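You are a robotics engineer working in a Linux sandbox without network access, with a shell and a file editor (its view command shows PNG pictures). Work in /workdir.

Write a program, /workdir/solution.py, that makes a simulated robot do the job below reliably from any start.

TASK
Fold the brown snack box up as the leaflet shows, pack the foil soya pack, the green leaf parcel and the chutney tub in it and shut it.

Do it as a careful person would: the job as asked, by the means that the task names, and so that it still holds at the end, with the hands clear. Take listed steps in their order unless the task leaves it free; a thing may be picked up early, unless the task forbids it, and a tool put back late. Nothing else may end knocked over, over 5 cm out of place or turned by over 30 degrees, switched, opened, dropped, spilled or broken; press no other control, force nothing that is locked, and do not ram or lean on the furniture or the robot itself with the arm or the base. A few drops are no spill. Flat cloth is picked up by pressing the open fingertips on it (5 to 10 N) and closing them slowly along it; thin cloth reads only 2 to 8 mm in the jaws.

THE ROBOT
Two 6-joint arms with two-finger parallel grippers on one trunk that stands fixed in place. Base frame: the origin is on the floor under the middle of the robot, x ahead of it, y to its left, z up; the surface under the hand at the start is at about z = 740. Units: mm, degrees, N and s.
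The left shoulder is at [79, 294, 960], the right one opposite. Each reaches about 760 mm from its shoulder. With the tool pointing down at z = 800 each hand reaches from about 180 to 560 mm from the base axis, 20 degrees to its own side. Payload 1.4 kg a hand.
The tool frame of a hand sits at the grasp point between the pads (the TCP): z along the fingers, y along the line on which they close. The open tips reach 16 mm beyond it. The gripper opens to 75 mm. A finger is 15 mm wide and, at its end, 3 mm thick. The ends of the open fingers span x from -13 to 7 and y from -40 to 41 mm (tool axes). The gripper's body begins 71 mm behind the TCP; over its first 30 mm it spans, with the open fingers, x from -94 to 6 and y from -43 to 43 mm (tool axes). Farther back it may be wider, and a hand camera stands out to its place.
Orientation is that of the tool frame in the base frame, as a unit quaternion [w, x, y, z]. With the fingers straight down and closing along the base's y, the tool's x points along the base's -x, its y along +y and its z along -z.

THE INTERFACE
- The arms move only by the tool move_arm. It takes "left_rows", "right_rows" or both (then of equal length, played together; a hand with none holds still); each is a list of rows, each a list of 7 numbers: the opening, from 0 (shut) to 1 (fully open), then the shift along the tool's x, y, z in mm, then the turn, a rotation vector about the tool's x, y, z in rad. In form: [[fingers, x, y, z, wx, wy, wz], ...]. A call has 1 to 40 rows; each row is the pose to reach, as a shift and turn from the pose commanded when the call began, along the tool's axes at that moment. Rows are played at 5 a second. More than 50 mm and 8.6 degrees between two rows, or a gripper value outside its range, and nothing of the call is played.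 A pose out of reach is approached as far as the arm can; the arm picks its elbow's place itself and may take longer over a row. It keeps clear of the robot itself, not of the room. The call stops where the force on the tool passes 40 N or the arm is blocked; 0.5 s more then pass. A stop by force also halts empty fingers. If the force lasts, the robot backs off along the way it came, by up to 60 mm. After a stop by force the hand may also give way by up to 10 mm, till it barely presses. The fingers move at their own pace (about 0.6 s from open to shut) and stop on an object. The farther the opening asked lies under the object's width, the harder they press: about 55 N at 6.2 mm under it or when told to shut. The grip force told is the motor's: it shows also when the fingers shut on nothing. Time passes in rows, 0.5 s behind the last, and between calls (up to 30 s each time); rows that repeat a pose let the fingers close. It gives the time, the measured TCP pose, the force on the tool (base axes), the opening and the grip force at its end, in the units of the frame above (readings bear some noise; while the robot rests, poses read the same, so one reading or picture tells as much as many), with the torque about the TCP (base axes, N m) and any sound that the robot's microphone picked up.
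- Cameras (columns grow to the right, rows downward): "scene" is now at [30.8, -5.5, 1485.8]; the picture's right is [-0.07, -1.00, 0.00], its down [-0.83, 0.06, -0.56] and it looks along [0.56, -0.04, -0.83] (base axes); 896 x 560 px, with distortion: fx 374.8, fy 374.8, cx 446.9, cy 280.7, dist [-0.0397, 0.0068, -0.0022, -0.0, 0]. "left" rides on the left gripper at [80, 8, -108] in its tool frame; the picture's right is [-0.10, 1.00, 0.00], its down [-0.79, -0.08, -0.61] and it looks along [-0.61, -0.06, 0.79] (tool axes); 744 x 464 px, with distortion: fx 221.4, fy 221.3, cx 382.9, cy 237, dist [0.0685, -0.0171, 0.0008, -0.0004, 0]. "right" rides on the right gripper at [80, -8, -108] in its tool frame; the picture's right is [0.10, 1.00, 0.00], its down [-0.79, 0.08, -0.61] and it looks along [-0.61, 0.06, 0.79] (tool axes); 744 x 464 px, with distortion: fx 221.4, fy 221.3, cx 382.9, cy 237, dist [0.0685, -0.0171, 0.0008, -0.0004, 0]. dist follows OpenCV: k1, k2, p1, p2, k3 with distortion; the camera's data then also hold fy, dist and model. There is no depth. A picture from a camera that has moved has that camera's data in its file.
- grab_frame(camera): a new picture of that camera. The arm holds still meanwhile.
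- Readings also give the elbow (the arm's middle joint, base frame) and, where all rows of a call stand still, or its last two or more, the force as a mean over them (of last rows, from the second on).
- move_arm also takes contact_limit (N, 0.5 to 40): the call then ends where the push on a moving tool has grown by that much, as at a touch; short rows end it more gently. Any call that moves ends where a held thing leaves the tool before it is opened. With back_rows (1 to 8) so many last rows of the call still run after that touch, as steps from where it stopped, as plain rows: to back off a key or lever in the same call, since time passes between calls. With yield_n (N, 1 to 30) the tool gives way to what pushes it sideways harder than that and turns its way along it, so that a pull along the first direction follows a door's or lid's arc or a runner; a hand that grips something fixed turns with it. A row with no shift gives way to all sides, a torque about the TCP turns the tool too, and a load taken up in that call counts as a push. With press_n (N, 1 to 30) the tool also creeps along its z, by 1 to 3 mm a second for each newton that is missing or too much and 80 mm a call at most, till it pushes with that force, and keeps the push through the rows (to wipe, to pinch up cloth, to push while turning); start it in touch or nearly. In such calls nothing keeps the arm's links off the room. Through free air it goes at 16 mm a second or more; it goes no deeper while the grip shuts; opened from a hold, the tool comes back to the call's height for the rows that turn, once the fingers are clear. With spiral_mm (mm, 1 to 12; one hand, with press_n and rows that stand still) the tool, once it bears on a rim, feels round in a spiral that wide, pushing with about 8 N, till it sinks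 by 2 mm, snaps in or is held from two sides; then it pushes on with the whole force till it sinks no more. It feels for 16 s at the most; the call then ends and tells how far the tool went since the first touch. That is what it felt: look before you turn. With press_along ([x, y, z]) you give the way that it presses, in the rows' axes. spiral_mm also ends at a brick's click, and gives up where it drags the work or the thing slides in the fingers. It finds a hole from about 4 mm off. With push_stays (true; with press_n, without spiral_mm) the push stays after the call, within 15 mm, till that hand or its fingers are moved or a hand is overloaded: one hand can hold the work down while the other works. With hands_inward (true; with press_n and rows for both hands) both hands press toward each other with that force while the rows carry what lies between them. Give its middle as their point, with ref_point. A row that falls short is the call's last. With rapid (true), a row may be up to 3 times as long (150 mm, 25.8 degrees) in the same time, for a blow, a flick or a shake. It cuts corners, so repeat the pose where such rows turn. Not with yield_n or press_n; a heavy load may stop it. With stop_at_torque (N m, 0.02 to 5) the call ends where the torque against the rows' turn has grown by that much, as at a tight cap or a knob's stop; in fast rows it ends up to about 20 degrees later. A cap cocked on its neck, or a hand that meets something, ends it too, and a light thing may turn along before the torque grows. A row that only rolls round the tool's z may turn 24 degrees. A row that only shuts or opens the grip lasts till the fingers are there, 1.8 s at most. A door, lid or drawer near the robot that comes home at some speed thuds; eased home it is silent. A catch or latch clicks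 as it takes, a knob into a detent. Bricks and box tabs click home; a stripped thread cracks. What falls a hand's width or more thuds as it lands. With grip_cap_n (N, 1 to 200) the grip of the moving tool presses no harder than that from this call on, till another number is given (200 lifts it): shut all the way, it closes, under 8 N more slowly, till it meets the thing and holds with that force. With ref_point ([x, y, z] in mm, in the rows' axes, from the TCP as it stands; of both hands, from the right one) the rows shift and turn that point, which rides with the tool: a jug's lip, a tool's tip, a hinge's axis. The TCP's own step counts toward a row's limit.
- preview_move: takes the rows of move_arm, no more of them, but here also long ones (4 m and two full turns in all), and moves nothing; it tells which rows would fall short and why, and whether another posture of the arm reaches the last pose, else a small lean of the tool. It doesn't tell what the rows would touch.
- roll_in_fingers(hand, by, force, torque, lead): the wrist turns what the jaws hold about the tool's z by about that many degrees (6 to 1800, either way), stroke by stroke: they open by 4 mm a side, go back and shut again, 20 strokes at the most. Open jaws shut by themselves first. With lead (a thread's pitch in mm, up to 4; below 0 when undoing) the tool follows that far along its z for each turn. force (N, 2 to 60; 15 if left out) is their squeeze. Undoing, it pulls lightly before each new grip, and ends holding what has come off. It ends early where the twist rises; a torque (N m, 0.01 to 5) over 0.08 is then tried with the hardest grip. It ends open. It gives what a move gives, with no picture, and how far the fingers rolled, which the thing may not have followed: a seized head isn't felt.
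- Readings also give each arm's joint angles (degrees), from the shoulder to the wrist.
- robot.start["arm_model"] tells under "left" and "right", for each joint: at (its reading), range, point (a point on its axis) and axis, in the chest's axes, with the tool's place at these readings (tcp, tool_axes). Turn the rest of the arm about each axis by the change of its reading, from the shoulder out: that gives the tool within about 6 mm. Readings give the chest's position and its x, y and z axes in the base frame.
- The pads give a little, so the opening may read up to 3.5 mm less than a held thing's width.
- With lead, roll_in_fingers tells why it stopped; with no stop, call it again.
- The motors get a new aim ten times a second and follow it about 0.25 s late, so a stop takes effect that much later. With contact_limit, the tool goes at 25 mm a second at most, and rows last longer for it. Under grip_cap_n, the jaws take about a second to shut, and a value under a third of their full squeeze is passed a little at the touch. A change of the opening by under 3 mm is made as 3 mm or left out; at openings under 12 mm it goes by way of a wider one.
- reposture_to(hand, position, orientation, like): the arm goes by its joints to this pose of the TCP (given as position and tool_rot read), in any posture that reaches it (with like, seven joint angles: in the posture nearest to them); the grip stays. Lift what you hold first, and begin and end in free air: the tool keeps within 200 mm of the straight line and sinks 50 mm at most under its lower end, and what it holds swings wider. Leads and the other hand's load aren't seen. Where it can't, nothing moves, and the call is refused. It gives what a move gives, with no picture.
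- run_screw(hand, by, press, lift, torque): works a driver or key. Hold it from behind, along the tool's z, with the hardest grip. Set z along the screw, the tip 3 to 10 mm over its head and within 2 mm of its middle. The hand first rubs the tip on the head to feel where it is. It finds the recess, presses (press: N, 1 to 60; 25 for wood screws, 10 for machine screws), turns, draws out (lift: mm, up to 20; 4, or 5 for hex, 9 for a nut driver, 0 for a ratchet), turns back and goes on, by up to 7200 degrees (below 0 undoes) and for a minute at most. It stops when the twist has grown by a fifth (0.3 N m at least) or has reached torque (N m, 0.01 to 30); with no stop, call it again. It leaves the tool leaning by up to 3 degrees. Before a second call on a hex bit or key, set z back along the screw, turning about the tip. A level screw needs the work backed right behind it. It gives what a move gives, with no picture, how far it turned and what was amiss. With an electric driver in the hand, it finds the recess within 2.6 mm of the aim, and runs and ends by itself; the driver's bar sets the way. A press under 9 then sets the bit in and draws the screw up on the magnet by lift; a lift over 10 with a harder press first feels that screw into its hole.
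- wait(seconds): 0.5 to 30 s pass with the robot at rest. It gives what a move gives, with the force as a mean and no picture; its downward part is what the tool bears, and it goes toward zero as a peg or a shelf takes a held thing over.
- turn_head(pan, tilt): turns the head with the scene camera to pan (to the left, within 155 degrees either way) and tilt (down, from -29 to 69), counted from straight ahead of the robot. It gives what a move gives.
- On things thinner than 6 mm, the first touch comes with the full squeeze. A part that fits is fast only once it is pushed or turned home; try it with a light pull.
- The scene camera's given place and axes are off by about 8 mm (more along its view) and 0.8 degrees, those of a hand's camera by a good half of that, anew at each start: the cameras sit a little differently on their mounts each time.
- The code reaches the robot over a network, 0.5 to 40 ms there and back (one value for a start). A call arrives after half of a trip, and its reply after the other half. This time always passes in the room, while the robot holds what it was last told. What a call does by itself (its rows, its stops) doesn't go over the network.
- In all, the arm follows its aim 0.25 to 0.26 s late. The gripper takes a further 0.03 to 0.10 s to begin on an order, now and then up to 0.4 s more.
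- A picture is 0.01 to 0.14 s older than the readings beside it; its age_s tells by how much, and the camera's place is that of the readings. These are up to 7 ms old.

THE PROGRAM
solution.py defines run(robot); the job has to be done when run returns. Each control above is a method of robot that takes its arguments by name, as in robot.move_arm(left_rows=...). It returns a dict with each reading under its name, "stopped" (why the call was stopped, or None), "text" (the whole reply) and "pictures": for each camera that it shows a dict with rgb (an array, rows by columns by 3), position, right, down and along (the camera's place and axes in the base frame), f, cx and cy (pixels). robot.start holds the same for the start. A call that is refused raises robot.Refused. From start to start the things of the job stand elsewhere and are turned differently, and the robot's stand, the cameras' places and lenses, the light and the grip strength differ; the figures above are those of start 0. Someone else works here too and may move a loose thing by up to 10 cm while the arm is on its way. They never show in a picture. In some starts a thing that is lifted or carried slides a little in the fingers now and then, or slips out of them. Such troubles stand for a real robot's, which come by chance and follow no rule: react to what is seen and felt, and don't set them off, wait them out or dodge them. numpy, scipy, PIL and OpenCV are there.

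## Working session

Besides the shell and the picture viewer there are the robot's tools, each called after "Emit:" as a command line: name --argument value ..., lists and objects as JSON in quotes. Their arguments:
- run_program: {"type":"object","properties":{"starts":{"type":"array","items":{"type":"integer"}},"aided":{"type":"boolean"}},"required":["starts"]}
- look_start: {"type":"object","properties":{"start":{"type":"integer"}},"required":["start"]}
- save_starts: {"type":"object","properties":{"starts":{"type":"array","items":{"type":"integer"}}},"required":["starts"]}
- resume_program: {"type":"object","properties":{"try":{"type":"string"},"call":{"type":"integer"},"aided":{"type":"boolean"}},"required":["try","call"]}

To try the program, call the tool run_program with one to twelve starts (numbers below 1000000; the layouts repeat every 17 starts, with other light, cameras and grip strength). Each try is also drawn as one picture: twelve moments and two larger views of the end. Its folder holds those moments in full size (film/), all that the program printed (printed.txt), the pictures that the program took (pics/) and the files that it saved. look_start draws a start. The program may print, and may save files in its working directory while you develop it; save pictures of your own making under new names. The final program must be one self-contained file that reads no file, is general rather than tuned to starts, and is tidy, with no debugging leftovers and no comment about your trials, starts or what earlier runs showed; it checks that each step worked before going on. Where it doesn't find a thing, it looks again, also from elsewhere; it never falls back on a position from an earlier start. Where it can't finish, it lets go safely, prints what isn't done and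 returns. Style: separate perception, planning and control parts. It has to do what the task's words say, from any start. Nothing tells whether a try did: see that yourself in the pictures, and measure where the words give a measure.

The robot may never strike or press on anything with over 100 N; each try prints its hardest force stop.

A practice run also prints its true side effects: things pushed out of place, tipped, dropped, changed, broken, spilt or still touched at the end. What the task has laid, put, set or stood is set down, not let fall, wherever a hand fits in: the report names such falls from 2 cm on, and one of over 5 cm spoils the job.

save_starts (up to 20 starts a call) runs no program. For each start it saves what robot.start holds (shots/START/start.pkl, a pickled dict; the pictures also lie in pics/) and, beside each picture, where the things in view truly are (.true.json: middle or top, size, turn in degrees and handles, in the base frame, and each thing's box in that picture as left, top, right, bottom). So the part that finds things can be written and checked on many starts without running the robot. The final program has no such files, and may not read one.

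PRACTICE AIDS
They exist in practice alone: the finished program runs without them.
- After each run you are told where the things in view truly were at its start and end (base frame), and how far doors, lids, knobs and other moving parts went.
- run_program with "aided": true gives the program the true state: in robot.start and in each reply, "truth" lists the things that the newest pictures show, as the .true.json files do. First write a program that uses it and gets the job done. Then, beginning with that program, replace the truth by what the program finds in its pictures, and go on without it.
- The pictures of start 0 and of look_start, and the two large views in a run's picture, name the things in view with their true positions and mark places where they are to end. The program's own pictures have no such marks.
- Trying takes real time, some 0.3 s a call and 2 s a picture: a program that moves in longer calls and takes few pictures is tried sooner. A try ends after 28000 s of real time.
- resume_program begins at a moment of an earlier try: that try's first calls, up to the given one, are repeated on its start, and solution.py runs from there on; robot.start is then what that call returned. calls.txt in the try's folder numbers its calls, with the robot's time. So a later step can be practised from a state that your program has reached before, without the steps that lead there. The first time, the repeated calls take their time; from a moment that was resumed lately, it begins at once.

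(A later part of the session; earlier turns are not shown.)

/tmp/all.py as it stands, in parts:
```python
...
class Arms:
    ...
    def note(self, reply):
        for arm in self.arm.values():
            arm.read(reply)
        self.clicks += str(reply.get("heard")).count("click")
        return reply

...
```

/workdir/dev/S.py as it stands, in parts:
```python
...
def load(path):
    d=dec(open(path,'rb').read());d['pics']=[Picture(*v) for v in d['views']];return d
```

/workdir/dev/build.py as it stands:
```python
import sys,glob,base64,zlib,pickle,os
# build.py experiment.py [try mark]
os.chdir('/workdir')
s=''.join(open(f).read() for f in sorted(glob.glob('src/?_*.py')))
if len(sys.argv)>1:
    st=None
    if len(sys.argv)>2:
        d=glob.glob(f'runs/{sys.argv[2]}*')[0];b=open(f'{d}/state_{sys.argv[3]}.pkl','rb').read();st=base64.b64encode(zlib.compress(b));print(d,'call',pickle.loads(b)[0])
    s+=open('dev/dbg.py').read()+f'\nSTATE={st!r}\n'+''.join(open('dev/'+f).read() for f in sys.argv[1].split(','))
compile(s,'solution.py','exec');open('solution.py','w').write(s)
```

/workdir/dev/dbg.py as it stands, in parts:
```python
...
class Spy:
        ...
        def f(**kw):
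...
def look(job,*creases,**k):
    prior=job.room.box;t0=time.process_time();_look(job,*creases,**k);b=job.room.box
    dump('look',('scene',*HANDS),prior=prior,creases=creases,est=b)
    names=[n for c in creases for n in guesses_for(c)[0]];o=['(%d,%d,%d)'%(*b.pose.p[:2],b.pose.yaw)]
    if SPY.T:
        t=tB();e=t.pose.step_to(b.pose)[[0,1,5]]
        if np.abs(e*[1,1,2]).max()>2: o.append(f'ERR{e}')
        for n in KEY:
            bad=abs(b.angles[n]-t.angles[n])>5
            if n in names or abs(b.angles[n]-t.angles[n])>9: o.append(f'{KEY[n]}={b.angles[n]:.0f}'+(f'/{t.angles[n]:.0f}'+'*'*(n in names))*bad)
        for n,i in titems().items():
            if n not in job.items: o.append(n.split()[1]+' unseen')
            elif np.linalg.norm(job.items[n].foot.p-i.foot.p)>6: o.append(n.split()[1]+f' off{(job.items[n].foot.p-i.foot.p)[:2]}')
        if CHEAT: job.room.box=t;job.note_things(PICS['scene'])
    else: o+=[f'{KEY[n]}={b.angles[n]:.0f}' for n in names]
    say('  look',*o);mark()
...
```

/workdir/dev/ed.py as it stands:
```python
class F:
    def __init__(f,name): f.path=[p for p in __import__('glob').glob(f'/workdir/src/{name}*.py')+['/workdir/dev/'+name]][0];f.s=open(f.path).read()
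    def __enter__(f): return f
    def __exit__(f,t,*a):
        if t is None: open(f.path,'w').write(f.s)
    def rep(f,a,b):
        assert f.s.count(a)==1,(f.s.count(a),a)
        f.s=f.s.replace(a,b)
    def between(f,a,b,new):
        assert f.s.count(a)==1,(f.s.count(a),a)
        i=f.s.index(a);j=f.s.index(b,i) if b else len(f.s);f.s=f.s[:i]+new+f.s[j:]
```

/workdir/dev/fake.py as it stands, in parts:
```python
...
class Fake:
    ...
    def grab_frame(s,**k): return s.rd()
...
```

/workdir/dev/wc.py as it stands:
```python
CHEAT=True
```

```bash
cd /workdir/dev; python - <<'EOF'
from ed import F
with F('e') as f: f.rep('self.note(self.robot.grab_frame(camera=camera))["pictures"]','self.robot.grab_frame(camera=camera)["pictures"]')
import pickle
for l in pickle.load(open('../runs/068_start6/log.pkl','rb')): print(l[1],[k for k in l[2]])
EOF
python build.py wc.py
```

```text
reposture_to ['stopped', 't', 'left_position', 'left_tool_rot', 'left_ft_force', 'left_ft_torque', 'left_gripper_width', 'left_grip_force', 'left_joint angles', 'left_elbow', 'right_position', 'right_tool_rot', 'right_ft_force', 'right_ft_torque', 'right_gripper_width', 'right_grip_force', 'right_joint angles', 'right_elbow', 'chest position', 'chest axes', 'head pan, tilt', 'truth']
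reposture_to ['stopped', 't', 'left_position', 'left_tool_rot', 'left_ft_force', 'left_ft_torque', 'left_gripper_width', 'left_grip_force', 'left_joint angles', 'left_elbow', 'right_position', 'right_tool_rot', 'right_ft_force', 'right_ft_torque', 'right_gripper_width', 'right_grip_force', 'right_joint angles', 'right_elbow', 'chest position', 'chest axes', 'head pan, tilt', 'truth']
turn_head ['stopped', 't', 'left_position', 'left_tool_rot', 'left_ft_force', 'left_ft_torque', 'left_gripper_width', 'left_grip_force', 'left_joint angles', 'left_elbow', 'right_position', 'right_tool_rot', 'right_ft_force', 'right_ft_torque', 'right_gripper_width', 'right_grip_force', 'right_joint angles', 'right_elbow', 'chest position', 'chest axes', 'head pan, tilt', 'truth']
grab_frame ['stopped', 'taken', 'truth']
```

Emit:
run_program --starts '[6]' --aided true

```text
start 6: the program ran to its end; ended at 139 s after 102 calls; force stops 0; side effects: none; picture: runs/069_start6/film.png
truly, at the start (base frame, mm): brown snack box middle [414.0, -35.0, 741.0], turned 146.0 degrees; foil soya pack middle [343.0, 250.0, 750.0], turned 120.0 degrees; brown snack box inside top [413.0, -37.0, 743.0], turned 146.0 degrees; green leaf parcel middle [519.0, 263.0, 750.0], turned 127.0 degrees; chutney tub middle [639.0, 199.0, 750.0], turned -158.0 degrees; brown snack box right back ear middle [254.0, -69.0, 741.0], turned to 0.0 degrees (shut 90.0, open 0.0); brown snack box right side middle [321.0, 29.0, 741.0], turned to 0.0 degrees (shut 90.0, open 0.0); brown snack box back wall middle [347.0, -133.0, 741.0], turned to -0.0 degrees (shut 90.0, open 0.0); brown snack box right lid wing middle [197.0, -171.0, 741.0], turned to 0.0 degrees (shut 90.0, open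 0.0); brown snack box right front ear middle [387.0, 126.0, 741.0], turned to -0.0 degrees (shut 90.0, open 0.0); brown snack box lid middle [284.0, -226.0, 741.0], turned to -0.0 degrees (shut 90.0, open 0.0); brown snack box left back ear middle [441.0, -196.0, 741.0], turned to 0.0 degrees (shut 90.0, open 0.0); brown snack box front wall middle [481.0, 62.0, 741.0], turned to -0.0 degrees (shut 90.0, open 0.0); brown snack box left side middle [507.0, -99.0, 741.0], turned to -0.0 degrees (shut 90.0, open 0.0); brown snack box left lid wing middle [366.0, -287.0, 741.0], turned to 0.0 degrees (shut 90.0, open 0.0); brown snack box wall top middle [498.0, 87.0, 741.0], turned to -0.0 degrees (shut 90.0, open 0.0)
truly, at the end (base frame, mm): brown snack box middle [415.0, -36.0, 742.0], turned 146.0 degrees; foil soya pack middle [343.0, 250.0, 750.0], turned 120.0 degrees; brown snack box inside top [414.0, -37.0, 743.0], turned 146.0 degrees; green leaf parcel middle [519.0, 263.0, 750.0], turned 127.0 degrees; chutney tub middle [506.0, 371.0, 750.0], turned -168.0 degrees; brown snack box lid flap middle [223.0, -316.0, 741.0], turned to 0.0 degrees (shut 90.0, open 0.0); brown snack box left lid wing middle [367.0, -288.0, 742.0], turned to 0.0 degrees (shut 90.0, open 0.0); brown snack box lid middle [284.0, -227.0, 742.0], turned to -0.0 degrees (shut 90.0, open 0.0); brown snack box right lid wing middle [197.0, -172.0, 742.0], turned to 0.0 degrees (shut 90.0, open 0.0); brown snack box left back ear middle [442.0, -197.0, 742.0], turned to 0.0 degrees (shut 90.0, open 0.0); brown snack box back wall middle [348.0, -134.0, 742.0], turned to 0.0 degrees (shut 90.0, open 0.0); brown snack box right front ear middle [388.0, 125.0, 742.0], turned to 0.0 degrees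 (shut 90.0, open 0.0); brown snack box right back ear middle [255.0, -69.0, 742.0], turned to 0.0 degrees (shut 90.0, open 0.0)
truly, parts that move: brown snack box right back ear turns from 90 (shut) to 0 (open) degrees: 0 at the start, 0 to 0 on the way, 0 at the end; brown snack box right side turns from 90 (shut) to 0 (open) degrees: 0 at the start, 0 to 0 on the way, 0 at the end; brown snack box back wall turns from 90 (shut) to 0 (open) degrees: -0 at the start, -0 to -0 on the way, 0 at the end; brown snack box right lid wing turns from 90 (shut) to 0 (open) degrees: 0 at the start, 0 to 0 on the way, 0 at the end; brown snack box right front ear turns from 90 (shut) to 0 (open) degrees: -0 at the start, -0 to -0 on the way, 0 at the end; brown snack box lid turns from 90 (shut) to 0 (open) degrees: -0 at the start, -0 to -0 on the way, -0 at the end; brown snack box left back ear turns from 90 (shut) to 0 (open) degrees: 0 at the start, 0 to 0 on the way, 0 at the end; brown snack box front wall turns from 90 (shut) to 0 (open) degrees: -0 at the start, -0 to -0 on the way, 0 at the end
```

```bash
bash /workdir/dev/L
```

```text
/workdir/runs/069_start6
57 ready views 11 11 G [ 1.3 13.8  0.6] leaflet [ 705. -227.    9.  435.]
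57 set_aside left flip0 spin15 lean-33 tub(641,213,0) x502 y381 turn-10 P9 
67   locate [-0.4  0.4  0. ] err [-3.7  2.2 -0.6]
85   look (423,-23,-33)
85 pry right yaw90 tilt3 along-4 LS P1 
102 FAILED TypeError("can't multiply sequence by non-int of type 'numpy.bool'") ['raise_side:self.perform(pry if self.angle(name) < 56 else crease_over, ', 'perform:self.carry_out(plan, creases)', 'carry_out:self.look(*creases)', "look:if n in names or abs(b.angles[n]-t.angles[n])>9: o.append(f'"]
102 end t=138 cpu=9 @(423,-25,742,-33,t0) tub(510,382,750,t0) soya(348,259,750,t0) leaf(524,274,750,t0)
```

```bash
cd /workdir/dev; sed -i 's/bad=abs(b.angles\[n\]-t.angles\[n\])>5/bad=bool(abs(b.angles[n]-t.angles[n])>5)/' dbg.py; python build.py wc.py 069 85
```

```text
runs/069_start6 call 85
```

Emit:
resume_program --try "069_start6" --call 85 --aided true

```text
start 6: the program ran to its end; ended at 1002 s after 509 calls; force stops 2, the hardest at 64 N; side effects: none; picture: runs/070_start6/film.png
truly, at the start (base frame, mm): brown snack box middle [414.0, -35.0, 741.0], turned 146.0 degrees; foil soya pack middle [343.0, 250.0, 750.0], turned 120.0 degrees; brown snack box inside top [413.0, -37.0, 743.0], turned 146.0 degrees; green leaf parcel middle [519.0, 263.0, 750.0], turned 127.0 degrees; chutney tub middle [639.0, 199.0, 750.0], turned -158.0 degrees; brown snack box right back ear middle [254.0, -69.0, 741.0], turned to 0.0 degrees (shut 90.0, open 0.0); brown snack box right side middle [321.0, 29.0, 741.0], turned to 0.0 degrees (shut 90.0, open 0.0); brown snack box back wall middle [347.0, -133.0, 741.0], turned to -0.0 degrees (shut 90.0, open 0.0); brown snack box right lid wing middle [197.0, -171.0, 741.0], turned to 0.0 degrees (shut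 90.0, open 0.0); brown snack box right front ear middle [387.0, 126.0, 741.0], turned to -0.0 degrees (shut 90.0, open 0.0); brown snack box lid middle [284.0, -226.0, 741.0], turned to -0.0 degrees (shut 90.0, open 0.0); brown snack box left back ear middle [441.0, -196.0, 741.0], turned to 0.0 degrees (shut 90.0, open 0.0); brown snack box front wall middle [481.0, 62.0, 741.0], turned to -0.0 degrees (shut 90.0, open 0.0); brown snack box left side middle [507.0, -99.0, 741.0], turned to -0.0 degrees (shut 90.0, open 0.0); brown snack box left lid wing middle [366.0, -287.0, 741.0], turned to 0.0 degrees (shut 90.0, open 0.0); brown snack box wall top middle [498.0, 87.0, 741.0], turned to -0.0 degrees (shut 90.0, open 0.0)
truly, at the end (base frame, mm): brown snack box middle [380.0, -48.0, 742.0], turned -173.0 degrees; foil soya pack middle [343.0, 250.0, 750.0], turned 120.0 degrees; brown snack box inside top [380.0, -50.0, 743.0], turned -173.0 degrees; green leaf parcel middle [519.0, 263.0, 750.0], turned 127.0 degrees; chutney tub middle [506.0, 371.0, 750.0], turned -168.0 degrees; brown snack box right lid wing middle [306.0, -294.0, 742.0], turned to 0.1 degrees (shut 90.0, open 0.0); brown snack box lid flap middle [420.0, -385.0, 742.0], turned to 0.1 degrees (shut 90.0, open 0.0); brown snack box lid middle [407.0, -278.0, 741.0], turned to 0.0 degrees (shut 90.0, open 0.0); brown snack box right back ear middle [333.0, -148.0, 768.0], turned to 79.9 degrees (shut 90.0, open 0.0); brown snack box left lid wing middle [510.0, -269.0, 742.0], turned to 1.2 degrees (shut 90.0, open 0.0); brown snack box back wall middle [394.0, -166.0, 741.0], turned to -0.0 degrees (shut 90.0, open 0.0); brown snack box wall top middle [365.0, 76.0, 787.0], turned to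 32.2 degrees (shut 90.0, open 0.0); brown snack box left back ear middle [466.0, -153.0, 768.0], turned to 26.6 degrees (shut 90.0, open 0.0); brown snack box inner wall middle [368.0, 52.0, 800.0], turned to 72.7 degrees (shut 90.0, open 0.0); brown snack box front wall middle [367.0, 59.0, 763.0], turned to 52.0 degrees (shut 90.0, open 0.0); brown snack box right side middle [294.0, -59.0, 768.0], turned to 89.6 degrees (shut 90.0, open 0.0)
truly, parts that move: brown snack box right back ear turns from 90 (shut) to 0 (open) degrees: 0 at the start, -40.4 to 162.2 on the way, 79.9 at the end; brown snack box right side turns from 90 (shut) to 0 (open) degrees: 0 at the start, 0 to 151 on the way, 89.6 at the end; brown snack box back wall turns from 90 (shut) to 0 (open) degrees: -0 at the start, -2 to 0.9 on the way, -0 at the end; brown snack box right lid wing turns from 90 (shut) to 0 (open) degrees: 0 at the start, 0 to 0.1 on the way, 0.1 at the end; brown snack box right front ear turns from 90 (shut) to 0 (open) degrees: -0 at the start, -40 to 161.9 on the way, 87 at the end; brown snack box lid turns from 90 (shut) to 0 (open) degrees: -0 at the start, -0.1 to 0.3 on the way, 0 at the end; brown snack box left back ear turns from 90 (shut) to 0 (open) degrees: 0 at the start, -46.6 to 156.3 on the way, 26.6 at the end; brown snack box front wall turns from 90 (shut) to 0 (open) degrees: -0 at the start, -0.3 to 90.5 on the way, 52 at the end
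```

```bash
bash /workdir/dev/L
```

```text
/workdir/runs/070_start6
85 pry right yaw90 tilt3 along-4 LS P1 
97   look (424,-23,-33) LS=22 LFE=0 LBE=-2
97 pry right yaw90 tilt3 along-4 LS P1 
113   look (420,-22,-33) LS=37 LFE=1 LBE=-0
113 pry right yaw90 along-4 LS P1 
130   look (420,-23,-33) LS=70 LFE=-1 LBE=-1
130 crease_over right yaw90 LS P0 
142   look (410,-18,-32) LS=90 LFE=-24 LBE=-23
142 pry right yaw-90 tilt-4 RS P1 
159   look (409,-19,-32) RS=19 RFE=1 RBE=0
159 pry right yaw-90 tilt-4 RS P1 
176   look (407,-18,-32) RS=54 RFE=0 RBE=-1
176 pry right yaw-90 tilt-5 RS P2 
193   look (407,-19,-32) RS=70 RFE=-1 RBE=-1
193 crease_over right yaw-90 RS P0 
208   look (412,-25,-32) RS=90 RFE=-20 RBE=-21
208 slide left yaw90 ->(380,-50,-3) RS P0 
227   look (384,-50,-3) RS=85
227 fold_ear yaw-90 tilt84 lead6 roll180 LFE spot-230 P3 
263   look (384,-50,-3) LFE=89
263 fold_ear yaw-90 tilt75 lead25 swing17 roll90 RFE spot-230 P9 
294   look (384,-50,-3) RFE=89
294 fold_ear yaw90 roll180 LBE spot170 P0 
323   look (384,-50,-3) LBE=89
323 fold_ear yaw90 tilt78 lead20 roll-90 RBE spot170 P6 
352   look (382,-50,-3) RBE=92
352 slide left yaw90 ->(398,-53,10) RS P0 
367   look (401,-53,9) RS=86
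367 roll_front_wall tilt-21 side_yaw-90 side_along-50 lean36 roll90 P4 
415 ! roll_fron:60 stopped stopped in row 5 (left hand): the arm was blocked (hand on something outside); the commanded pose is now the measured one
415 ! INT stopped in row 5 (left hand): the arm was blocked (hand on something outside); the commanded pose is
430   look (402,-66,9) RFE=90/66 RBE=90/79 LBE=89/76 FW=3 WT=-3 IW=-3
430 roll_front_wall tilt-19 along29 side_yaw-90 side_along-48 turn77 lean30 swing28 roll90 P11 
466 ! roll_fron:54/release:2 stopped stopped in row 2 (right hand): the force on the tool passed its limit at 55 N (the readings are from after the stop); the commande
466 ! INT stopped in row 2 (right hand): the force on the tool passed its limit at 55 N (the readings are from
481   look (405,-71,10) RFE=66/86 LBE=76/51 FW=48 WT=44/30* IW=54/66*
481 roll_front_wall along33 side_yaw-90 side_along-55 turn78 lean31 swing17 roll90 P9 
517 ! roll_fron:54/release:2 stopped stopped in row 2 (right hand): the force on the tool passed its limit at 64 N (the readings are from after the stop); the commande
517 ! INT stopped in row 2 (right hand): the force on the tool passed its limit at 64 N (the readings are from
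532   look (396,-69,13) LBE=51/26 FW=49 WT=48/30* IW=59/72*
532 roll_front_wall along30 side_yaw-90 side_tilt24 side_along-49 lean37 swing7 roll90 P5 
579 ! roll_fron:60 stopped stopped in row 5 (left hand): the arm was blocked (hand on something outside); the commanded pose is now the measured one
579 ! INT stopped in row 5 (left hand): the arm was blocked (hand on something outside); the commanded pose is
594   look (389,-38,7) FW=47 WT=54/32* IW=65/73*
594 FAILED Failed('the front wall does not lock') []
594 end t=1001 cpu=84 @(388,-37,742,7,t0) RS=90 LS=91 RFE=87 LFE=90 RBE=80 LBE=27 FW=52 WT=32 IW=73 tub(510,382,750,t0) soya(348,259,750,t0) leaf(524,274,750,t0)
```

```bash
cd /workdir/runs/070_start6; awk '$1>=367 && $1<=470 || $1=="#" && $2>=367 && $2<=470' trace.txt | cut -c1-170 | sed 's/roll_fron//'; grep -n "" /workdir/dev/old/x10.py | head -80
```

```text
# 367   look (401,-53,9) RS=86
# 367 t_wall tilt-21 side_yaw-90 side_along-50 lean36 roll90 P4 
368 :32/reach L1 F[2 0 0] w0.0  
369 :32/reach L15 F[2 1 3] w0.0  
370 :32/settle L1 F[ 0 -1 -1] w0.0  
371 :32/settle L1 F[-2  0 -3] w0.0  
372 :32/settle L1 F[ 0  0 -2] w0.0  
375 :33 L4 F[0 0 3] w0.0  
376 :34/settle L1 F[0 0 2] w0.0  
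377 :34/settle L1 F[1 0 2] w0.0  
378 :35/take_hold:2/reach R1 F[-1 -1 -1] w34.6  
379 :35/take_hold:2/reach R19 F[-6 -1  0] w34.6  
380 :35/take_hold:2/settle R1 F[-3 -1  1] w34.6  
381 :35/take_hold:2/settle R1 F[2 0 1] w34.6  
382 :35/take_hold:2/settle R1 F[ 2 -1  1] w34.6  
383 :35/take_hold:2/settle R1 F[ 2  0 -1] w34.6  
384 :35/take_hold:2/settle R1 F[ 3  1 -2] w34.6  
387 :35/take_hold:3 R5 F[ 0 -1  5] w34.8 @(400,-54,741,9,t0) LS=91 LBE=91
388 :35/take_hold:4/settle R1 F[-6 -1  6] w34.8  
389 :35/take_hold:4/settle R1 F[-6 -1  7] w34.8  
390 :35/take_hold:4/settle R1 F[-7  0  9] w34.8  
391 :35/take_hold:4/settle R1 F[-5  0  8] w34.8  
392 :35/take_hold:4/settle R1 F[-4  0  6] w34.8  LBE=89
393 :35/take_hold:5 R7 F[-1  0  8] w2.1 @(400,-56,741,9,t0) LS=88 LBE=80
394 :37 R4 F[-7 -1 -1] w2.1 @(411,-65,750,10,t4) LS=79 BW=-2
395 :38 L4 F[-1  2  2] w0.0  
396 :39 L5 F[ 1  0 -3] w0.0 R5 F[4 0 8] w2.1 @(409,-63,741,9,t0) LS=90 BW=0
397 :40 L36 F[-2  1  1] w69.9 R36 F[-2  1 23] w2.1  RFE=35
398 :42 L5 F[-2  2  1] w45.0 R5 F[ 0  0 22] w2.1  RFE=66
399 :42 L3 F[-2  3  0] w29.1 R3 F[ 0  0 23] w2.1  
400 :42 L3 F[ 2 -1  0] w17.4 R3 F[ 0 -1 24] w2.1  
401 :42 L3 F[ 0 -2  1] w2.6 R3 F[ 0  2 23] w2.3  RS=83 RFE=83
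402 :53 L5 F[-1  0 -2] w30.4  
403 :54/release:2 R7 F[1 0 0] w30.4  LS=92
404 :54/release:3 R4 F[-3  0 -1] w30.4  
405 :55/steady:5/reach R1 F[ 1  1 -1] w14.3  
406 :55/steady:5/reach R13 F[ 4  0 -1] w14.3  
407 :55/steady:5/settle R1 F[-1 -2 -1] w14.3  
408 :55/steady:5/settle R1 F[-1 -1  0] w14.3  
411 :55/steady:6 R12 F[ 1  2 26] w12.7  RS=90 RBE=86 LBE=75
412 :56 L25 F[-1  2  4] w62.9 R25 F[ 0  7 27] w12.5  RFE=67
413 :60 L5 F[ 2  2 12] w62.4  RS=92 RFE=64
414 :60 L5 F[ 4  2 18] w61.9  RFE=62
# 415 ! :60 stopped stopped in row 5 (left hand): the arm was blocked (hand on something outside); the commanded pose is now the measured one
415 :60 L5 F[ 2 -1  0] w62.9  
# 415 ! INT stopped in row 5 (left hand): the arm was blocked (hand on something outside); the commanded pose is
416 back_out L1 F[ 2 -2  1] w62.9  RFE=66
417 back_out R1 F[-2  1  3] w14.0  
418 back_out L3 F[ 2 -1  1] w62.9  
419 back_out L7 F[ 1  1 -2] w62.9  
420 back_out R3 F[-3 -1  3] w14.0  
421 back_out R7 F[ 2  1 -2] w14.3 @(406,-64,742,9,t0) RS=89 RBE=81
422 park/reach R1 F[2 1 0] w74.9 @(402,-66,742,8,t0) RS=91 RBE=77
423 park/reach R13 F[ 0  1 -2] w74.9  
425 park/reach L1 F[ 0  1 -1] w74.9  
426 park/reach L21 F[ 2  2 -1] w74.9  
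# 430   look (402,-66,9) RFE=90/66 RBE=90/79 LBE=89/76 FW=3 WT=-3 IW=-3
# 430 t_wall tilt-19 along29 side_yaw-90 side_along-48 turn77 lean30 swing28 roll90 P11 
431 :32/reach L1 F[1 1 0] w0.0  
432 :32/reach L14 F[3 1 0] w0.0  
433 :32/settle L1 F[0 1 2] w0.0  
434 :32/settle L1 F[-2  0  0] w0.0  
435 :32/settle L1 F[-1 -1  0] w0.0  
436 :32/settle L1 F[-1  0  0] w0.0  
439 :33 L4 F[-2  0  2] w0.0  
440 :34/settle L1 F[1 0 1] w0.0  
441 :35/take_hold:2/reach R1 F[-1  1  0] w33.5  
442 :35/take_hold:2/reach R19 F[-6  0  0] w33.5  
443 :35/take_hold:2/settle R1 F[ 1 -1  1] w33.5  
444 :35/take_hold:2/settle R1 F[4 0 0] w33.5  
445 :35/take_hold:2/settle R1 F[ 1 -1 -1] w33.5  
446 :35/take_hold:2/settle R1 F[-2  0 -1] w33.5  
447 :35/take_hold:2/settle R1 F[-2  1 -1] w33.5  
450 :35/take_hold:3 R5 F[0 1 1] w33.5  
451 :35/take_hold:4/settle R1 F[-4 -2  4] w33.5  
452 :35/take_hold:4/settle R1 F[-4 -1  4] w33.5  
453 :35/take_hold:4/settle R1 F[-6 -1  6] w33.8  
454 :35/take_hold:4/settle R1 F[-5 -2  6] w33.8  
455 :35/take_hold:4/settle R1 F[-5  0  6] w33.8  
456 :35/take_hold:5 R7 F[-4 -1  7] w2.1 @(404,-65,742,8,t1) LS=89 RBE=79 LBE=28
457 :37 R4 F[-7 -1  1] w2.1 @(408,-68,752,9,t5) LS=77
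458 :38 L3 F[-1  2  2] w0.0 @(409,-73,751,9,t5) 
459 :39 L5 F[-2  4 -4] w0.0 R5 F[ 3 -1  7] w2.1 @(410,-76,742,8,t0) RS=87 LS=90 FW=14 WT=9 IW=8
460 :40 L36 F[ 3 -6  3] w70.2 R36 F[ 0  0 23] w2.1  RFE=90 FW=90 WT=59 IW=112
461 :42 L5 F[-2  2  2] w45.0 R5 F[ 1 -1 23] w2.3  WT=53 IW=106
462 :42 L3 F[-1  0  2] w31.5 R3 F[ 2 -1 23] w2.3  IW=109
463 :42 L3 F[-1 -2  2] w18.5 R3 F[-1 -2 22] w2.3  IW=115
464 :42 L3 F[-1 -2  3] w8.6 R3 F[ 0 -3 23] w2.3  WT=58 IW=122
465 :53 L5 F[ 0 -2 -2] w29.6  WT=51 IW=113
# 466 ! :54/release:2 stopped stopped in row 2 (right hand): the force on the tool passed its limit at 55 N (the readings are from after the stop); the commande
466 :54/release:2 R6 F[-1 -1  2] w30.4 @(409,-68,742,8,t0) LBE=31 WT=47 IW=105
# 466 ! INT stopped in row 2 (right hand): the force on the tool passed its limit at 55 N (the readings are from
467 back_out L1 F[0 1 1] w29.6  
468 back_out R1 F[0 0 1] w30.4  
469 back_out L3 F[-1  0  0] w29.6  
470 back_out L7 F[ 0  1 -1] w29.4 @(406,-70,741,10,t0) RFE=86 LBE=33 FW=51 WT=30 IW=66
1:Job.look=true_look
2:PL={'right wing':(90,-23,38,383,-16,25,-43,18,-8,155),'left wing':(90,62,-38,397,24,-26,0,26,27,152),'flap':(90,12,-16,405,0,8,22,18,-7,155)}
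3:def slide(job,goal):
4:    box=job.box
5:    job.arms.go('left',*[handle(Box(box.pose.nudged(s*box.pose.step_to(goal)),box.angles)) for s in np.linspace(0,1,7)[1:]],step=12,turn=4)
6:    job.arms.settle('left',along=[X,Y]);job.box=Box(goal,box.angles)
7:def ears(job):
8:    P=[]
9:    for name in ('left back ear','right back ear'):
10:        down = -np.sign(job.box.crease(name).R[2, 1])
11:        P.append(job.pinch_plan(name, ['right'], (162,), 40, [down * tilt for tilt in ((93,) if "left" in name else (105,))], (-8 * down,), (0, 20), job.room()))
12:    aim=Aim(job.box.pose((-30,87,56)),attitude(82+180,45,82),14,-12*Z);aim=aim.but(point=lowest_corner(aim))
13:    job.reach('left',aim.relaxed().shifted(40*Z));job.arms.settle('left');job.arms.go('left',*aim.landing(),step=14)
14:    for p in P: job.pinch_fold(p, 40, 0, 0.1, 15)
15:    job.let_go('left');job.park('right');job.look();mark('ears')
16:def raise_back(job):
17:    A=job.arms;box=job.box
18:    job.reach('left',handle(box,40).backed(60));A.go('left',handle(box,40),step=12);A.settle('left');A.go('left',handle(box),hold=5,grip_cap_n=50);A.go('left',handle(box,0,4))
19:    def way(g):
20:        return [g.aim(box,(r*cos(a),6+r*sin(a)),t,0,point=g.tip(-3)) for r,a,t in [(290,0,45),(240,0,45),(240,15,45),(235,30,45),(230,45,45),(215,60,50),(200,75,55),(190,92,65)]]
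21:    g=job.room().best([(g.cost,'right',[(a,None,['lid']) for a in way(g)],g) for g in grips('back wall',['right'],(0,-15,15),(0,-30,30))]);say(gs(g))
22:    W=way(g)
23:    A.go('right',A['right'].aim.but(opening=0),grip_cap_n=200)
24:    job.reach('right',W[0].shifted(40*Z));A.go('right',W[0],step=12);A.settle('right')
25:    C=box.crease('front wall');T=turn_about(C.p,C.R[:,1],7)
26:    A.go('left',handle(box).within(T).shifted(3*Z),turn=2,hold=2);tr('tilted',SPY.T['FL']['centre'])
27:    A.go('right',W[1],step=12);A.move({'left':[handle(box,0,4)],'right':[W[2]]},step=14)
28:    for a in W[3:]: A.go('right',a,step=14);tr('sweep')
29:    A.go('right',W[-2],W[-3],W[-4],W[-5].backed(50),step=14);job.park('right');job.look();mark('back');assert job.box.angles['back wall']>35
30:def roll(job,name):
31:    A=job.arms;P=PL[name];F=roll_frames(job.box,name,*P)
32:    say(np.round(roll_room(job.room(),F,name)))
33:    slide(job,F[0][0].pose);A.go('left',handle(F[0][0],0,4));job.look()
34:    D=job.box.pose@F[0][0].pose.inverse();F=roll_frames(job.box,name,*P)
35:    H=[handle(b,0,4) for b,_ in F];G=[a.within(D) for _,a in F]
36:    job.reach('right',G[0].backed(40,opening=44));A.go('right',G[0].but(opening=44),step=12);A.settle('right',tolerance=2.5)
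37:    A.go('right',G[0],hold=5,grip_cap_n=45);tr('gripped',A['right'].width);record(job,['right'])
38:    for k in (1,2,3,4):
39:        m=-0.2*k/4*(D@F[k][0].crease(name)).R[:,1]
40:        A.move({'left':[H[k]],'right':[G[k].but(moment=m)]});tr('roll',A['right'].miss())
41:    record(job,['scene','left']);A.robot.wait(seconds=25);tr('held')
42:    A.move({'left':[H[3],H[5]],'right':[G[3],G[5]]});free=G[5].but(opening=30)
43:    A.go('right',free,free,free.backed(45),step=14);job.box=tB(job);job.park('right');job.look();mark(name.replace(' ','_'))
44:def experiment(job):
45:    job.box=tB(job);true_items(job)
46:    for n in('left wing','right wing','flap'): roll(job,n)
```

```bash
cd /workdir/dev; ls old; ls ../runs/070_start6 | head -20; ls ../runs/070_start6/film ../runs/070_start6/pics | head -30; cat ../runs/070_start6/calls.txt | sed -n '390,400p'
```

```text
cal.py
cal2.py
cal3.py
cal4.py
dbg.py
dry.py
e1.py
e2.py
e3.py
e4.py
e5.py
e6.py
guard.py
guard2.py
lidlib.py
t1.py
t10.py
t2.py
t3.py
t4.py
t5.py
t6.py
t7.py
t8.py
t9.py
x1.py
x10.py
x11.py
x12.py
x13.py
x14.py
x15.py
x16.py
x2.py
x3.py
x4.py
x5.py
x6.py
x7.py
x8.py
x9.py
calls.txt
film
film.png
log.pkl
log.txt
look_0097.pkl
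look_0113.pkl
look_0130.pkl
look_0142.pkl
look_0159.pkl
look_0176.pkl
look_0193.pkl
look_0208.pkl
look_0227.pkl
look_0263.pkl
look_0294.pkl
look_0323.pkl
look_0352.pkl
look_0367.pkl
look_0430.pkl
../runs/070_start6/film:
00_0s.png
01_79s.png
02_143s.png
03_248s.png
04_382s.png
05_491s.png
06_580s.png
07_682s.png
08_841s.png
09_875s.png
10_942s.png
11_1002s.png

../runs/070_start6/pics:
103_right.json
103_right.png
106_right.json
106_right.png
107_scene.json
107_scene.png
116_scene.json
116_scene.png
117_left.json
117_left.png
118_right.json
118_right.png
125_right.json
125_right.png
126_scene.json
390 697.2 s move_arm
391 697.9 s move_arm
392 698.6 s move_arm
393 701.5 s move_arm
394 702.8 s move_arm
395 704.1 s move_arm
396 705.7 s move_arm
397 713.4 s move_arm
398 714.9 s move_arm
399 716.9 s move_arm
400 718.0 s move_arm
```

View /workdir/runs/070_start6/film.png

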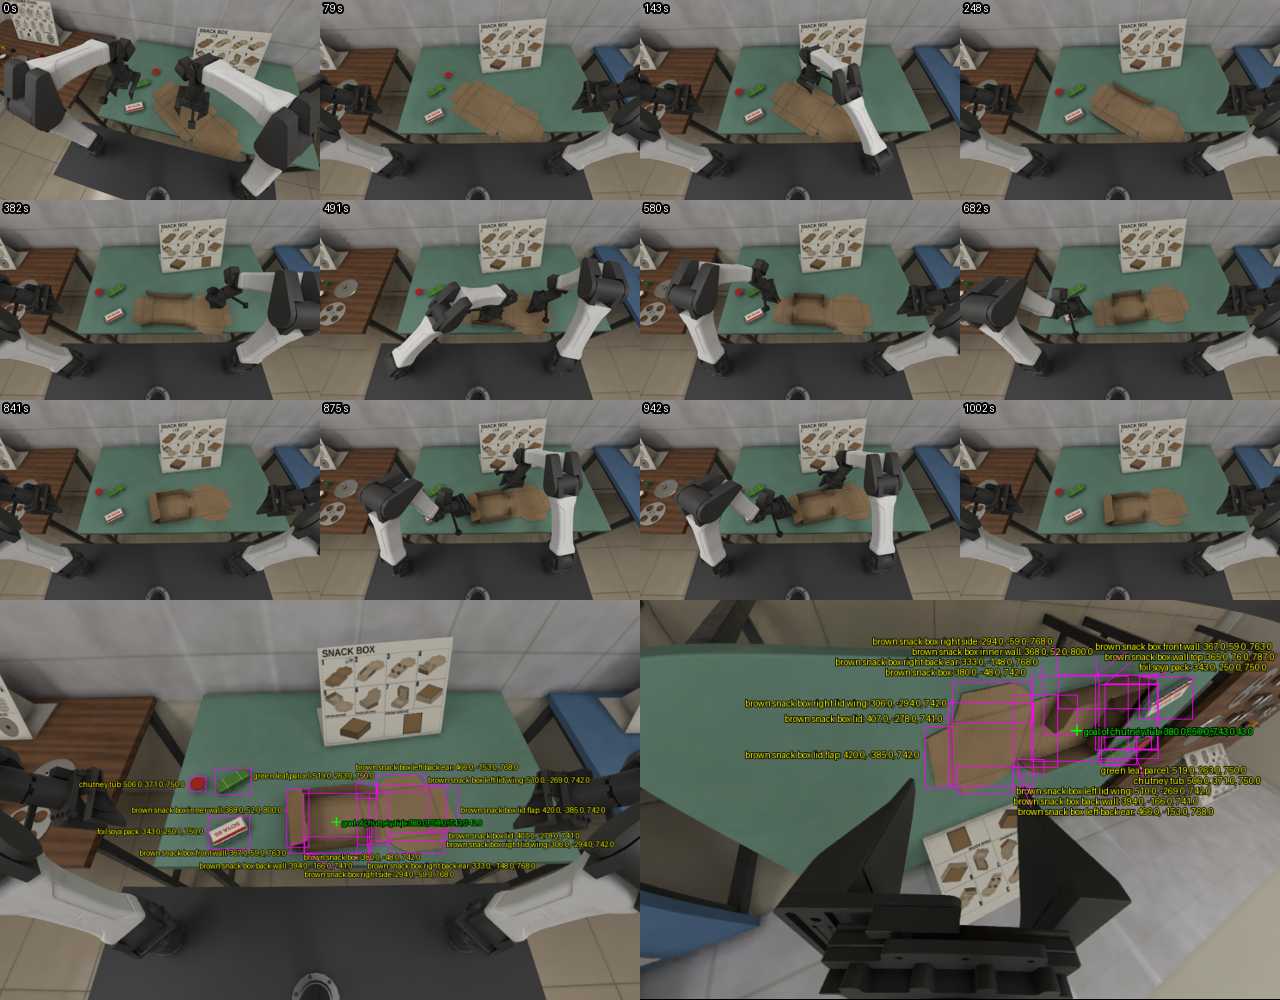

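```bash
cd /workdir/dev; cat old/x8.py; echo ------; cat old/x9.py; grep -l "inner wall" old/x*.py
```

```text
Job.look=true_look
def plan(job,grip):
    box=job.box;frame = box.crease("front wall", grip.along).inverse()
    def pushing(wall, top, inner, radius, angle, opening, push, pull):
        face = frame @ box.folded({"front wall": wall, "wall top": top, "inner wall": inner}).placement("inner wall")
        place = face((0, INNER_V + radius, 0))[::2]
        return grip.aim(box, place, angle, opening, face.R @ [0, pull, push], grip.tip(opening / 2 + 2))
    route = [grip.aim(box, (111 + out, 2), 48, 0, (0, 0, 0), grip.tip(-3)) for out in (10, -14)]
    for share in np.linspace(0, 1, 8)[1:]:
        route.append(pushing(share*90, 10, 8, max(28, 40 - 24 * share),45 + 35 * share, 0, 3, 0))
    route += [pushing(90, 35, 15, 28, 85, 20, 7, 1),pushing(90, 60, 15, 28, 85, 35, 7, 1), pushing(88, 88, 15, 30, 85, 70, 7, 1), pushing(88, 90, 45, 32, 88, 70, 9, 3)]
    return route
def experiment(job):
    self=job;A=job.arms;true_items(job);box=job.box
    grip=Grip('left','front wall',-90,-15,30);route=plan(job,grip)
    name='left side';angle=box.angles[name]
    keep=np.vstack([arm_balls("left", aim) for aim in route])
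    g=job.room(keep_clear=keep).best([(g.cost,'right',[(g.pinch(box,angle,24,30,press).backed(up) if up else g.pinch(box,angle,24,30,press),None,[name]) for up,press in((0,20),(55,0))],g) for g in grips(name,['right'],(0,-20,20,-40,40),(0,-45,45))])
    say(gs(g))
    A.go('left',A['left'].aim.but(opening=0),grip_cap_n=200)
    job.reach('left',route[0].shifted(40*Z));A.go('left',route[0],step=12);A.settle('left')
    job.reach('right',g.pinch(box,angle,24,30).backed(55));A.go('right',g.pinch(box,angle,24,30),step=12);A.settle('right')
    A.go('right',g.pinch(box,angle,24),hold=5,grip_cap_n=50)
    A.go('right',g.pinch(box,angle-8,24).shifted(32*Z),step=10);tr('lifted',SPY.T['IW']['centre']);record(job)
    A.go('left',route[1],step=8);tr('under')
    holding=g.pinch(box,90,24,0,20,0.1)
    A.move({'left':[route[2]],'right':[g.pinch(box,90,24)]},step=8);A.go('right',holding);tr('down');mark('down')
    C = self.box.crease("front wall")
    for aim in route[2:]:
        self.arms.move({"left": [aim], "right": [holding.but(force=holding.force - 0.6 * aim.force * [1, 1, 0])]}, step=10)
        tr('roll', C.inverse()(aim.place), C.R.T @ self.arms["left"].miss(), C.R.T @ self.arms["left"].push(aim.point))
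    mark('rolled')
    for opening, reach, height, press in ((45, 28, 30, 6), (30, 22, 26, 6), (18, 13, 24, 6), (0, 5, 24, 8)):
        aim = grip.aim(self.box, (-reach, height), 90, opening, (0, 0, -press), grip.tip(opening / 2))
        self.arms.move({"left": [aim], "right": [holding]}, hold=2, grip_cap_n=40)
        tr('squeeze', self.arms["left"].width, C.R.T @ self.arms["left"].miss())
    mark('squeezed');record(job)
    A.go('left',aim.relaxed(opening=30),hold=4);tr('opened')
------
Job.look=true_look
def lock(box,tilt,turn,opening,height,push,press,along=10):
    R=rotation(X,-tilt)@attitude(-90-turn)
    inner=np.array([6,-opening/2,16.]);outer=np.array([0,opening/2,16.])
    down=-press*Z
    return Aim((-8.5,along,height),R,opening,push*X+down,inner,np.cross(R@(outer-inner),down)/1000).within(box.crease('front wall'))
def route(box):
    return [lock(box,25,0,30,22,4,0,20),lock(box,30,0,60,28,6,0),lock(box,32,30,75,29,8,0),lock(box,32,60,75,30,10,0),lock(box,32,81,70,30,12,0),lock(box,30,81,62,30,14,0),lock(box,30,81,62,26,14,2)]
def experiment(job):
    self=job;A=job.arms;job.box=box=tB(job);C=box.crease('front wall')
    a=A['right'].unloaded().but(opening=30);A.go('right',a,a,a,a.backed(60),step=14)
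    job.hold('right',[(0,-50),(0,-65)],28,np.vstack([arm_balls("left", aim) for aim in route(box)]));tr('held');mark('held')
    job.box=box=tB(job);C=box.crease('front wall')
    holding=A['right'].aim
    for aim in route(box):
        self.arms.move({"left": [aim], "right": [holding.but(force=holding.force - 0.6 * aim.force * [1, 1, 0])]}, step=10)
        tr('turn', C.R.T @ self.arms["left"].miss(),ang('FW'),ang('WT'),ang('IW'))
    mark('turned');record(job)
    for p in (8,14,20,26,31):
        A.go('left',lock(box,30,81,62,26,14,p),hold=3);tr('press',p,C.R.T @ self.arms["left"].miss(),A['left'].force,ang('FW'),ang('WT'),ang('IW'))
    record(job);mark('pressed')
    A.go('left',lock(box,30,81,60,30,5,0));A.move({'left':[lock(box,30,81,60,36,0,0).shifted(C.R@[-20,0,0])],'right':[holding]},step=10);tr('off')
old/x8.py
```

```bash
cd /workdir/runs/070_start6; awk '$1>=505 && $1<=520 || $1>=556 && $1<=590' trace.txt | grep -v "^#" | grep -v "settle\|reach" | cut -c1-150 | sed 's/roll_fron//'
```

```text
508 :35/take_hold:5 R7 F[-2 -1  2] w2.1  LBE=4
509 :38 L5 F[-2  0  0] w45.0  FW=58 WT=32 IW=70
510 :39 L3 F[-2  3  1] w45.0 R3 F[-2 -2  2] w2.1  RFE=89 FW=84 IW=66
511 :40 L13 F[-1  3  1] w45.0 R13 F[-1 -2 19] w2.1  FW=90 WT=38 IW=83
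512 :42 L5 F[ 1 -2  2] w45.0 R5 F[ 1 -1 20] w2.3  FW=89 WT=46 IW=112
513 :42 L3 F[ 0 -1  2] w31.7 R3 F[ 1  0 21] w2.1  WT=51 IW=119
514 :42 L3 F[ 1 -4  2] w18.5 R3 F[ 2  0 21] w2.1  FW=90 WT=53 IW=122
515 :42 L3 F[ 0 -3  4] w8.8 R3 F[ 0  0 20] w2.3  WT=58
516 :53 L5 F[ 1 -1 -1] w29.9  WT=52 IW=118
517 :54/release:2 R6 F[3 0 2] w23.4 @(402,-55,742,9,t0) LBE=16 FW=88 WT=45 IW=110
518 back_out L1 F[-2  3  0] w30.2  
519 back_out R1 F[2 0 1] w30.4  LBE=19
520 back_out L3 F[-2  2  0] w30.2  
558 :35/take_hold:5 R7 F[-2 -2  1] w2.1 @(399,-86,742,12,t0) LBE=5
559 :38 L5 F[ 1  1 -3] w45.0  FW=56 WT=30 IW=70
560 :39 L3 F[-2  3  2] w45.0 R3 F[-3 -1  0] w2.1  RFE=89 FW=80
561 :40 L13 F[-4  5  1] w45.0 R13 F[ 2 -1 20] w2.1  FW=90 WT=33 IW=77
562 :42 L5 F[-1 -3  3] w45.2 R5 F[-2  1 20] w2.1  FW=84 WT=36 IW=101
563 :42 L3 F[ 1 -1  2] w29.1 R3 F[-1  1 20] w2.1  FW=90 WT=49 IW=118
564 :42 L3 F[ 4 -5  0] w18.7 R3 F[-1  0 19] w2.1  WT=52 IW=122
565 :42 L3 F[ 0 -4  2] w9.1 R3 F[-2  0 20] w2.3  WT=57
566 :53 L5 F[ 2 -2 -3] w30.2  WT=51 IW=119
567 :54/release:2 R6 F[ 2 -1 -1] w30.4 @(391,-63,741,11,t0) LBE=17 FW=88 WT=44 IW=110
568 :54/release:3 R4 F[-4  0 -1] w30.4  LBE=26
575 :55/steady:6 R12 F[-1  1 27] w12.7  LS=92 LBE=24
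576 :56 L26 F[ 1 -6  1] w65.0 R26 F[-2  5 29] w12.5 @(396,-54,743,6,t1) LBE=21 FW=90 WT=59 IW=121
577 :60 L5 F[ 2 -7 10] w65.0 @(397,-54,741,6,t0) 
578 :60 L5 F[-1 -4 16] w65.0  
579 :60 L5 F[ 2 -2  1] w62.1 @(400,-51,742,4,t1) WT=56
580 back_out L1 F[0 0 1] w62.1  LBE=19
581 back_out R1 F[-1  1  5] w13.8  
582 back_out L3 F[0 1 0] w62.4  
583 back_out L7 F[ 1  0 -1] w61.9 @(388,-36,741,7,t0) RFE=87 LBE=27 FW=52 WT=32 IW=73
584 back_out R3 F[1 0 4] w14.0  
585 back_out R7 F[-2  1 -2] w14.3  
```

```bash
cd /workdir; grep -il "click" runs/*/log.txt runs/*/printed.txt 2>/dev/null; f=$(grep -il "click" runs/*/log.txt | tail -1); cut -c1-200 $f | tail -32; grep -h "blocked" runs/*/log.txt runs/*/printed.txt | cut -c1-120 | sort | uniq -c | sort -rn | head
```

```text
runs/049_start6/log.txt
255 held @(392,-22,741,-2,t0) RS=90 LS=91 RFE=90 LFE=90 RBE=83 LBE=82 FW=90 WT=70 IW=110
255 mark held
256 turn [ -0.3 -11.8   7.2] 89.9 69.4 109.1 @(392,-22,741,-2,t0) 
257 turn [ -1.6 -18.1  11.9] 90.0 70.0 110.0 @(392,-22,741,-2,t0) 
258 turn [ -1.2 -15.6  10.1] 89.9 71.2 108.9 @(393,-21,741,-3,t0) 
259 turn [ -0.7 -14.7  11.2] 89.9 71.2 108.9 @(393,-21,741,-3,t0) 
260 turn [-4.9 -4.7  8.1] 90.0 70.7 109.4 @(397,-18,742,-5,t0) 
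261 turn [-6.9  1.9  3.2] 89.9 71.3 108.8 @(399,-17,741,-7,t0) 
262 turn [-7.1  1.9 -1.4] 89.9 71.4 108.7 @(399,-17,741,-7,t0) 
262 mark turned
266 press 8 [-9.7  1.1 -1.1] [ -4.6 -11.1   9.4] 89.9 73.1 107.1 @(399,-17,741,-7,t0) WT=73 IW=107
267 press 14 [-10.5   1.9  -1.6] [ -1.6 -13.   13.8] 89.7 78.9 101.5 @(399,-16,741,-7,t0) WT=79 IW=102
268 ! heard click, click
268 press 20 [-11.9   1.8   0.2] [ -1.3 -13.9  20.8] 89.6 80.8 99.6 @(399,-16,741,-7,t0) WT=81 IW=100
269 ! stopped stopped in row 5 (left hand): the arm was blocked (hand on something outside); the commanded pose is now the measured one
269 Stopped('stopped in row 5 (left hand): the arm was blocked (hand on something outside); the commanded pose is now the measured one') ["experiment:A.go('left',lock(box,30,81,62,26,14,p),hold=3);tr(
269 end @(399,-13,741,-8,t0) IW=97
269 mark end
      1 <run_path>.Stopped: stopped in row 7 (right hand): the arm was blocked; the commanded pose is now the measured one
      1 579 ! roll_fron:60 stopped stopped in row 5 (left hand): the arm was blocked (hand on something outside); the commanded 
      1 579 ! INT stopped in row 5 (left hand): the arm was blocked (hand on something outside); the commanded pose is
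      1 415 ! roll_fron:60 stopped stopped in row 5 (left hand): the arm was blocked (hand on something outside); the commanded 
      1 415 ! INT stopped in row 5 (left hand): the arm was blocked (hand on something outside); the commanded pose is
      1 284 ! stopped stopped in row 5 (left hand): the arm was blocked (hand on something outside); the commanded pose is now t
      1 275 Stopped('stopped in row 5 (left hand): the arm was blocked (hand on the other arm); the commanded pose is now the me
      1 275 ! stopped stopped in row 5 (left hand): the arm was blocked (hand on the other arm); the commanded pose is now the m
      1 269 Stopped('stopped in row 5 (left hand): the arm was blocked (hand on something outside); the commanded pose is now th
      1 269 ! stopped stopped in row 5 (left hand): the arm was blocked (hand on something outside); the commanded pose is now t
```

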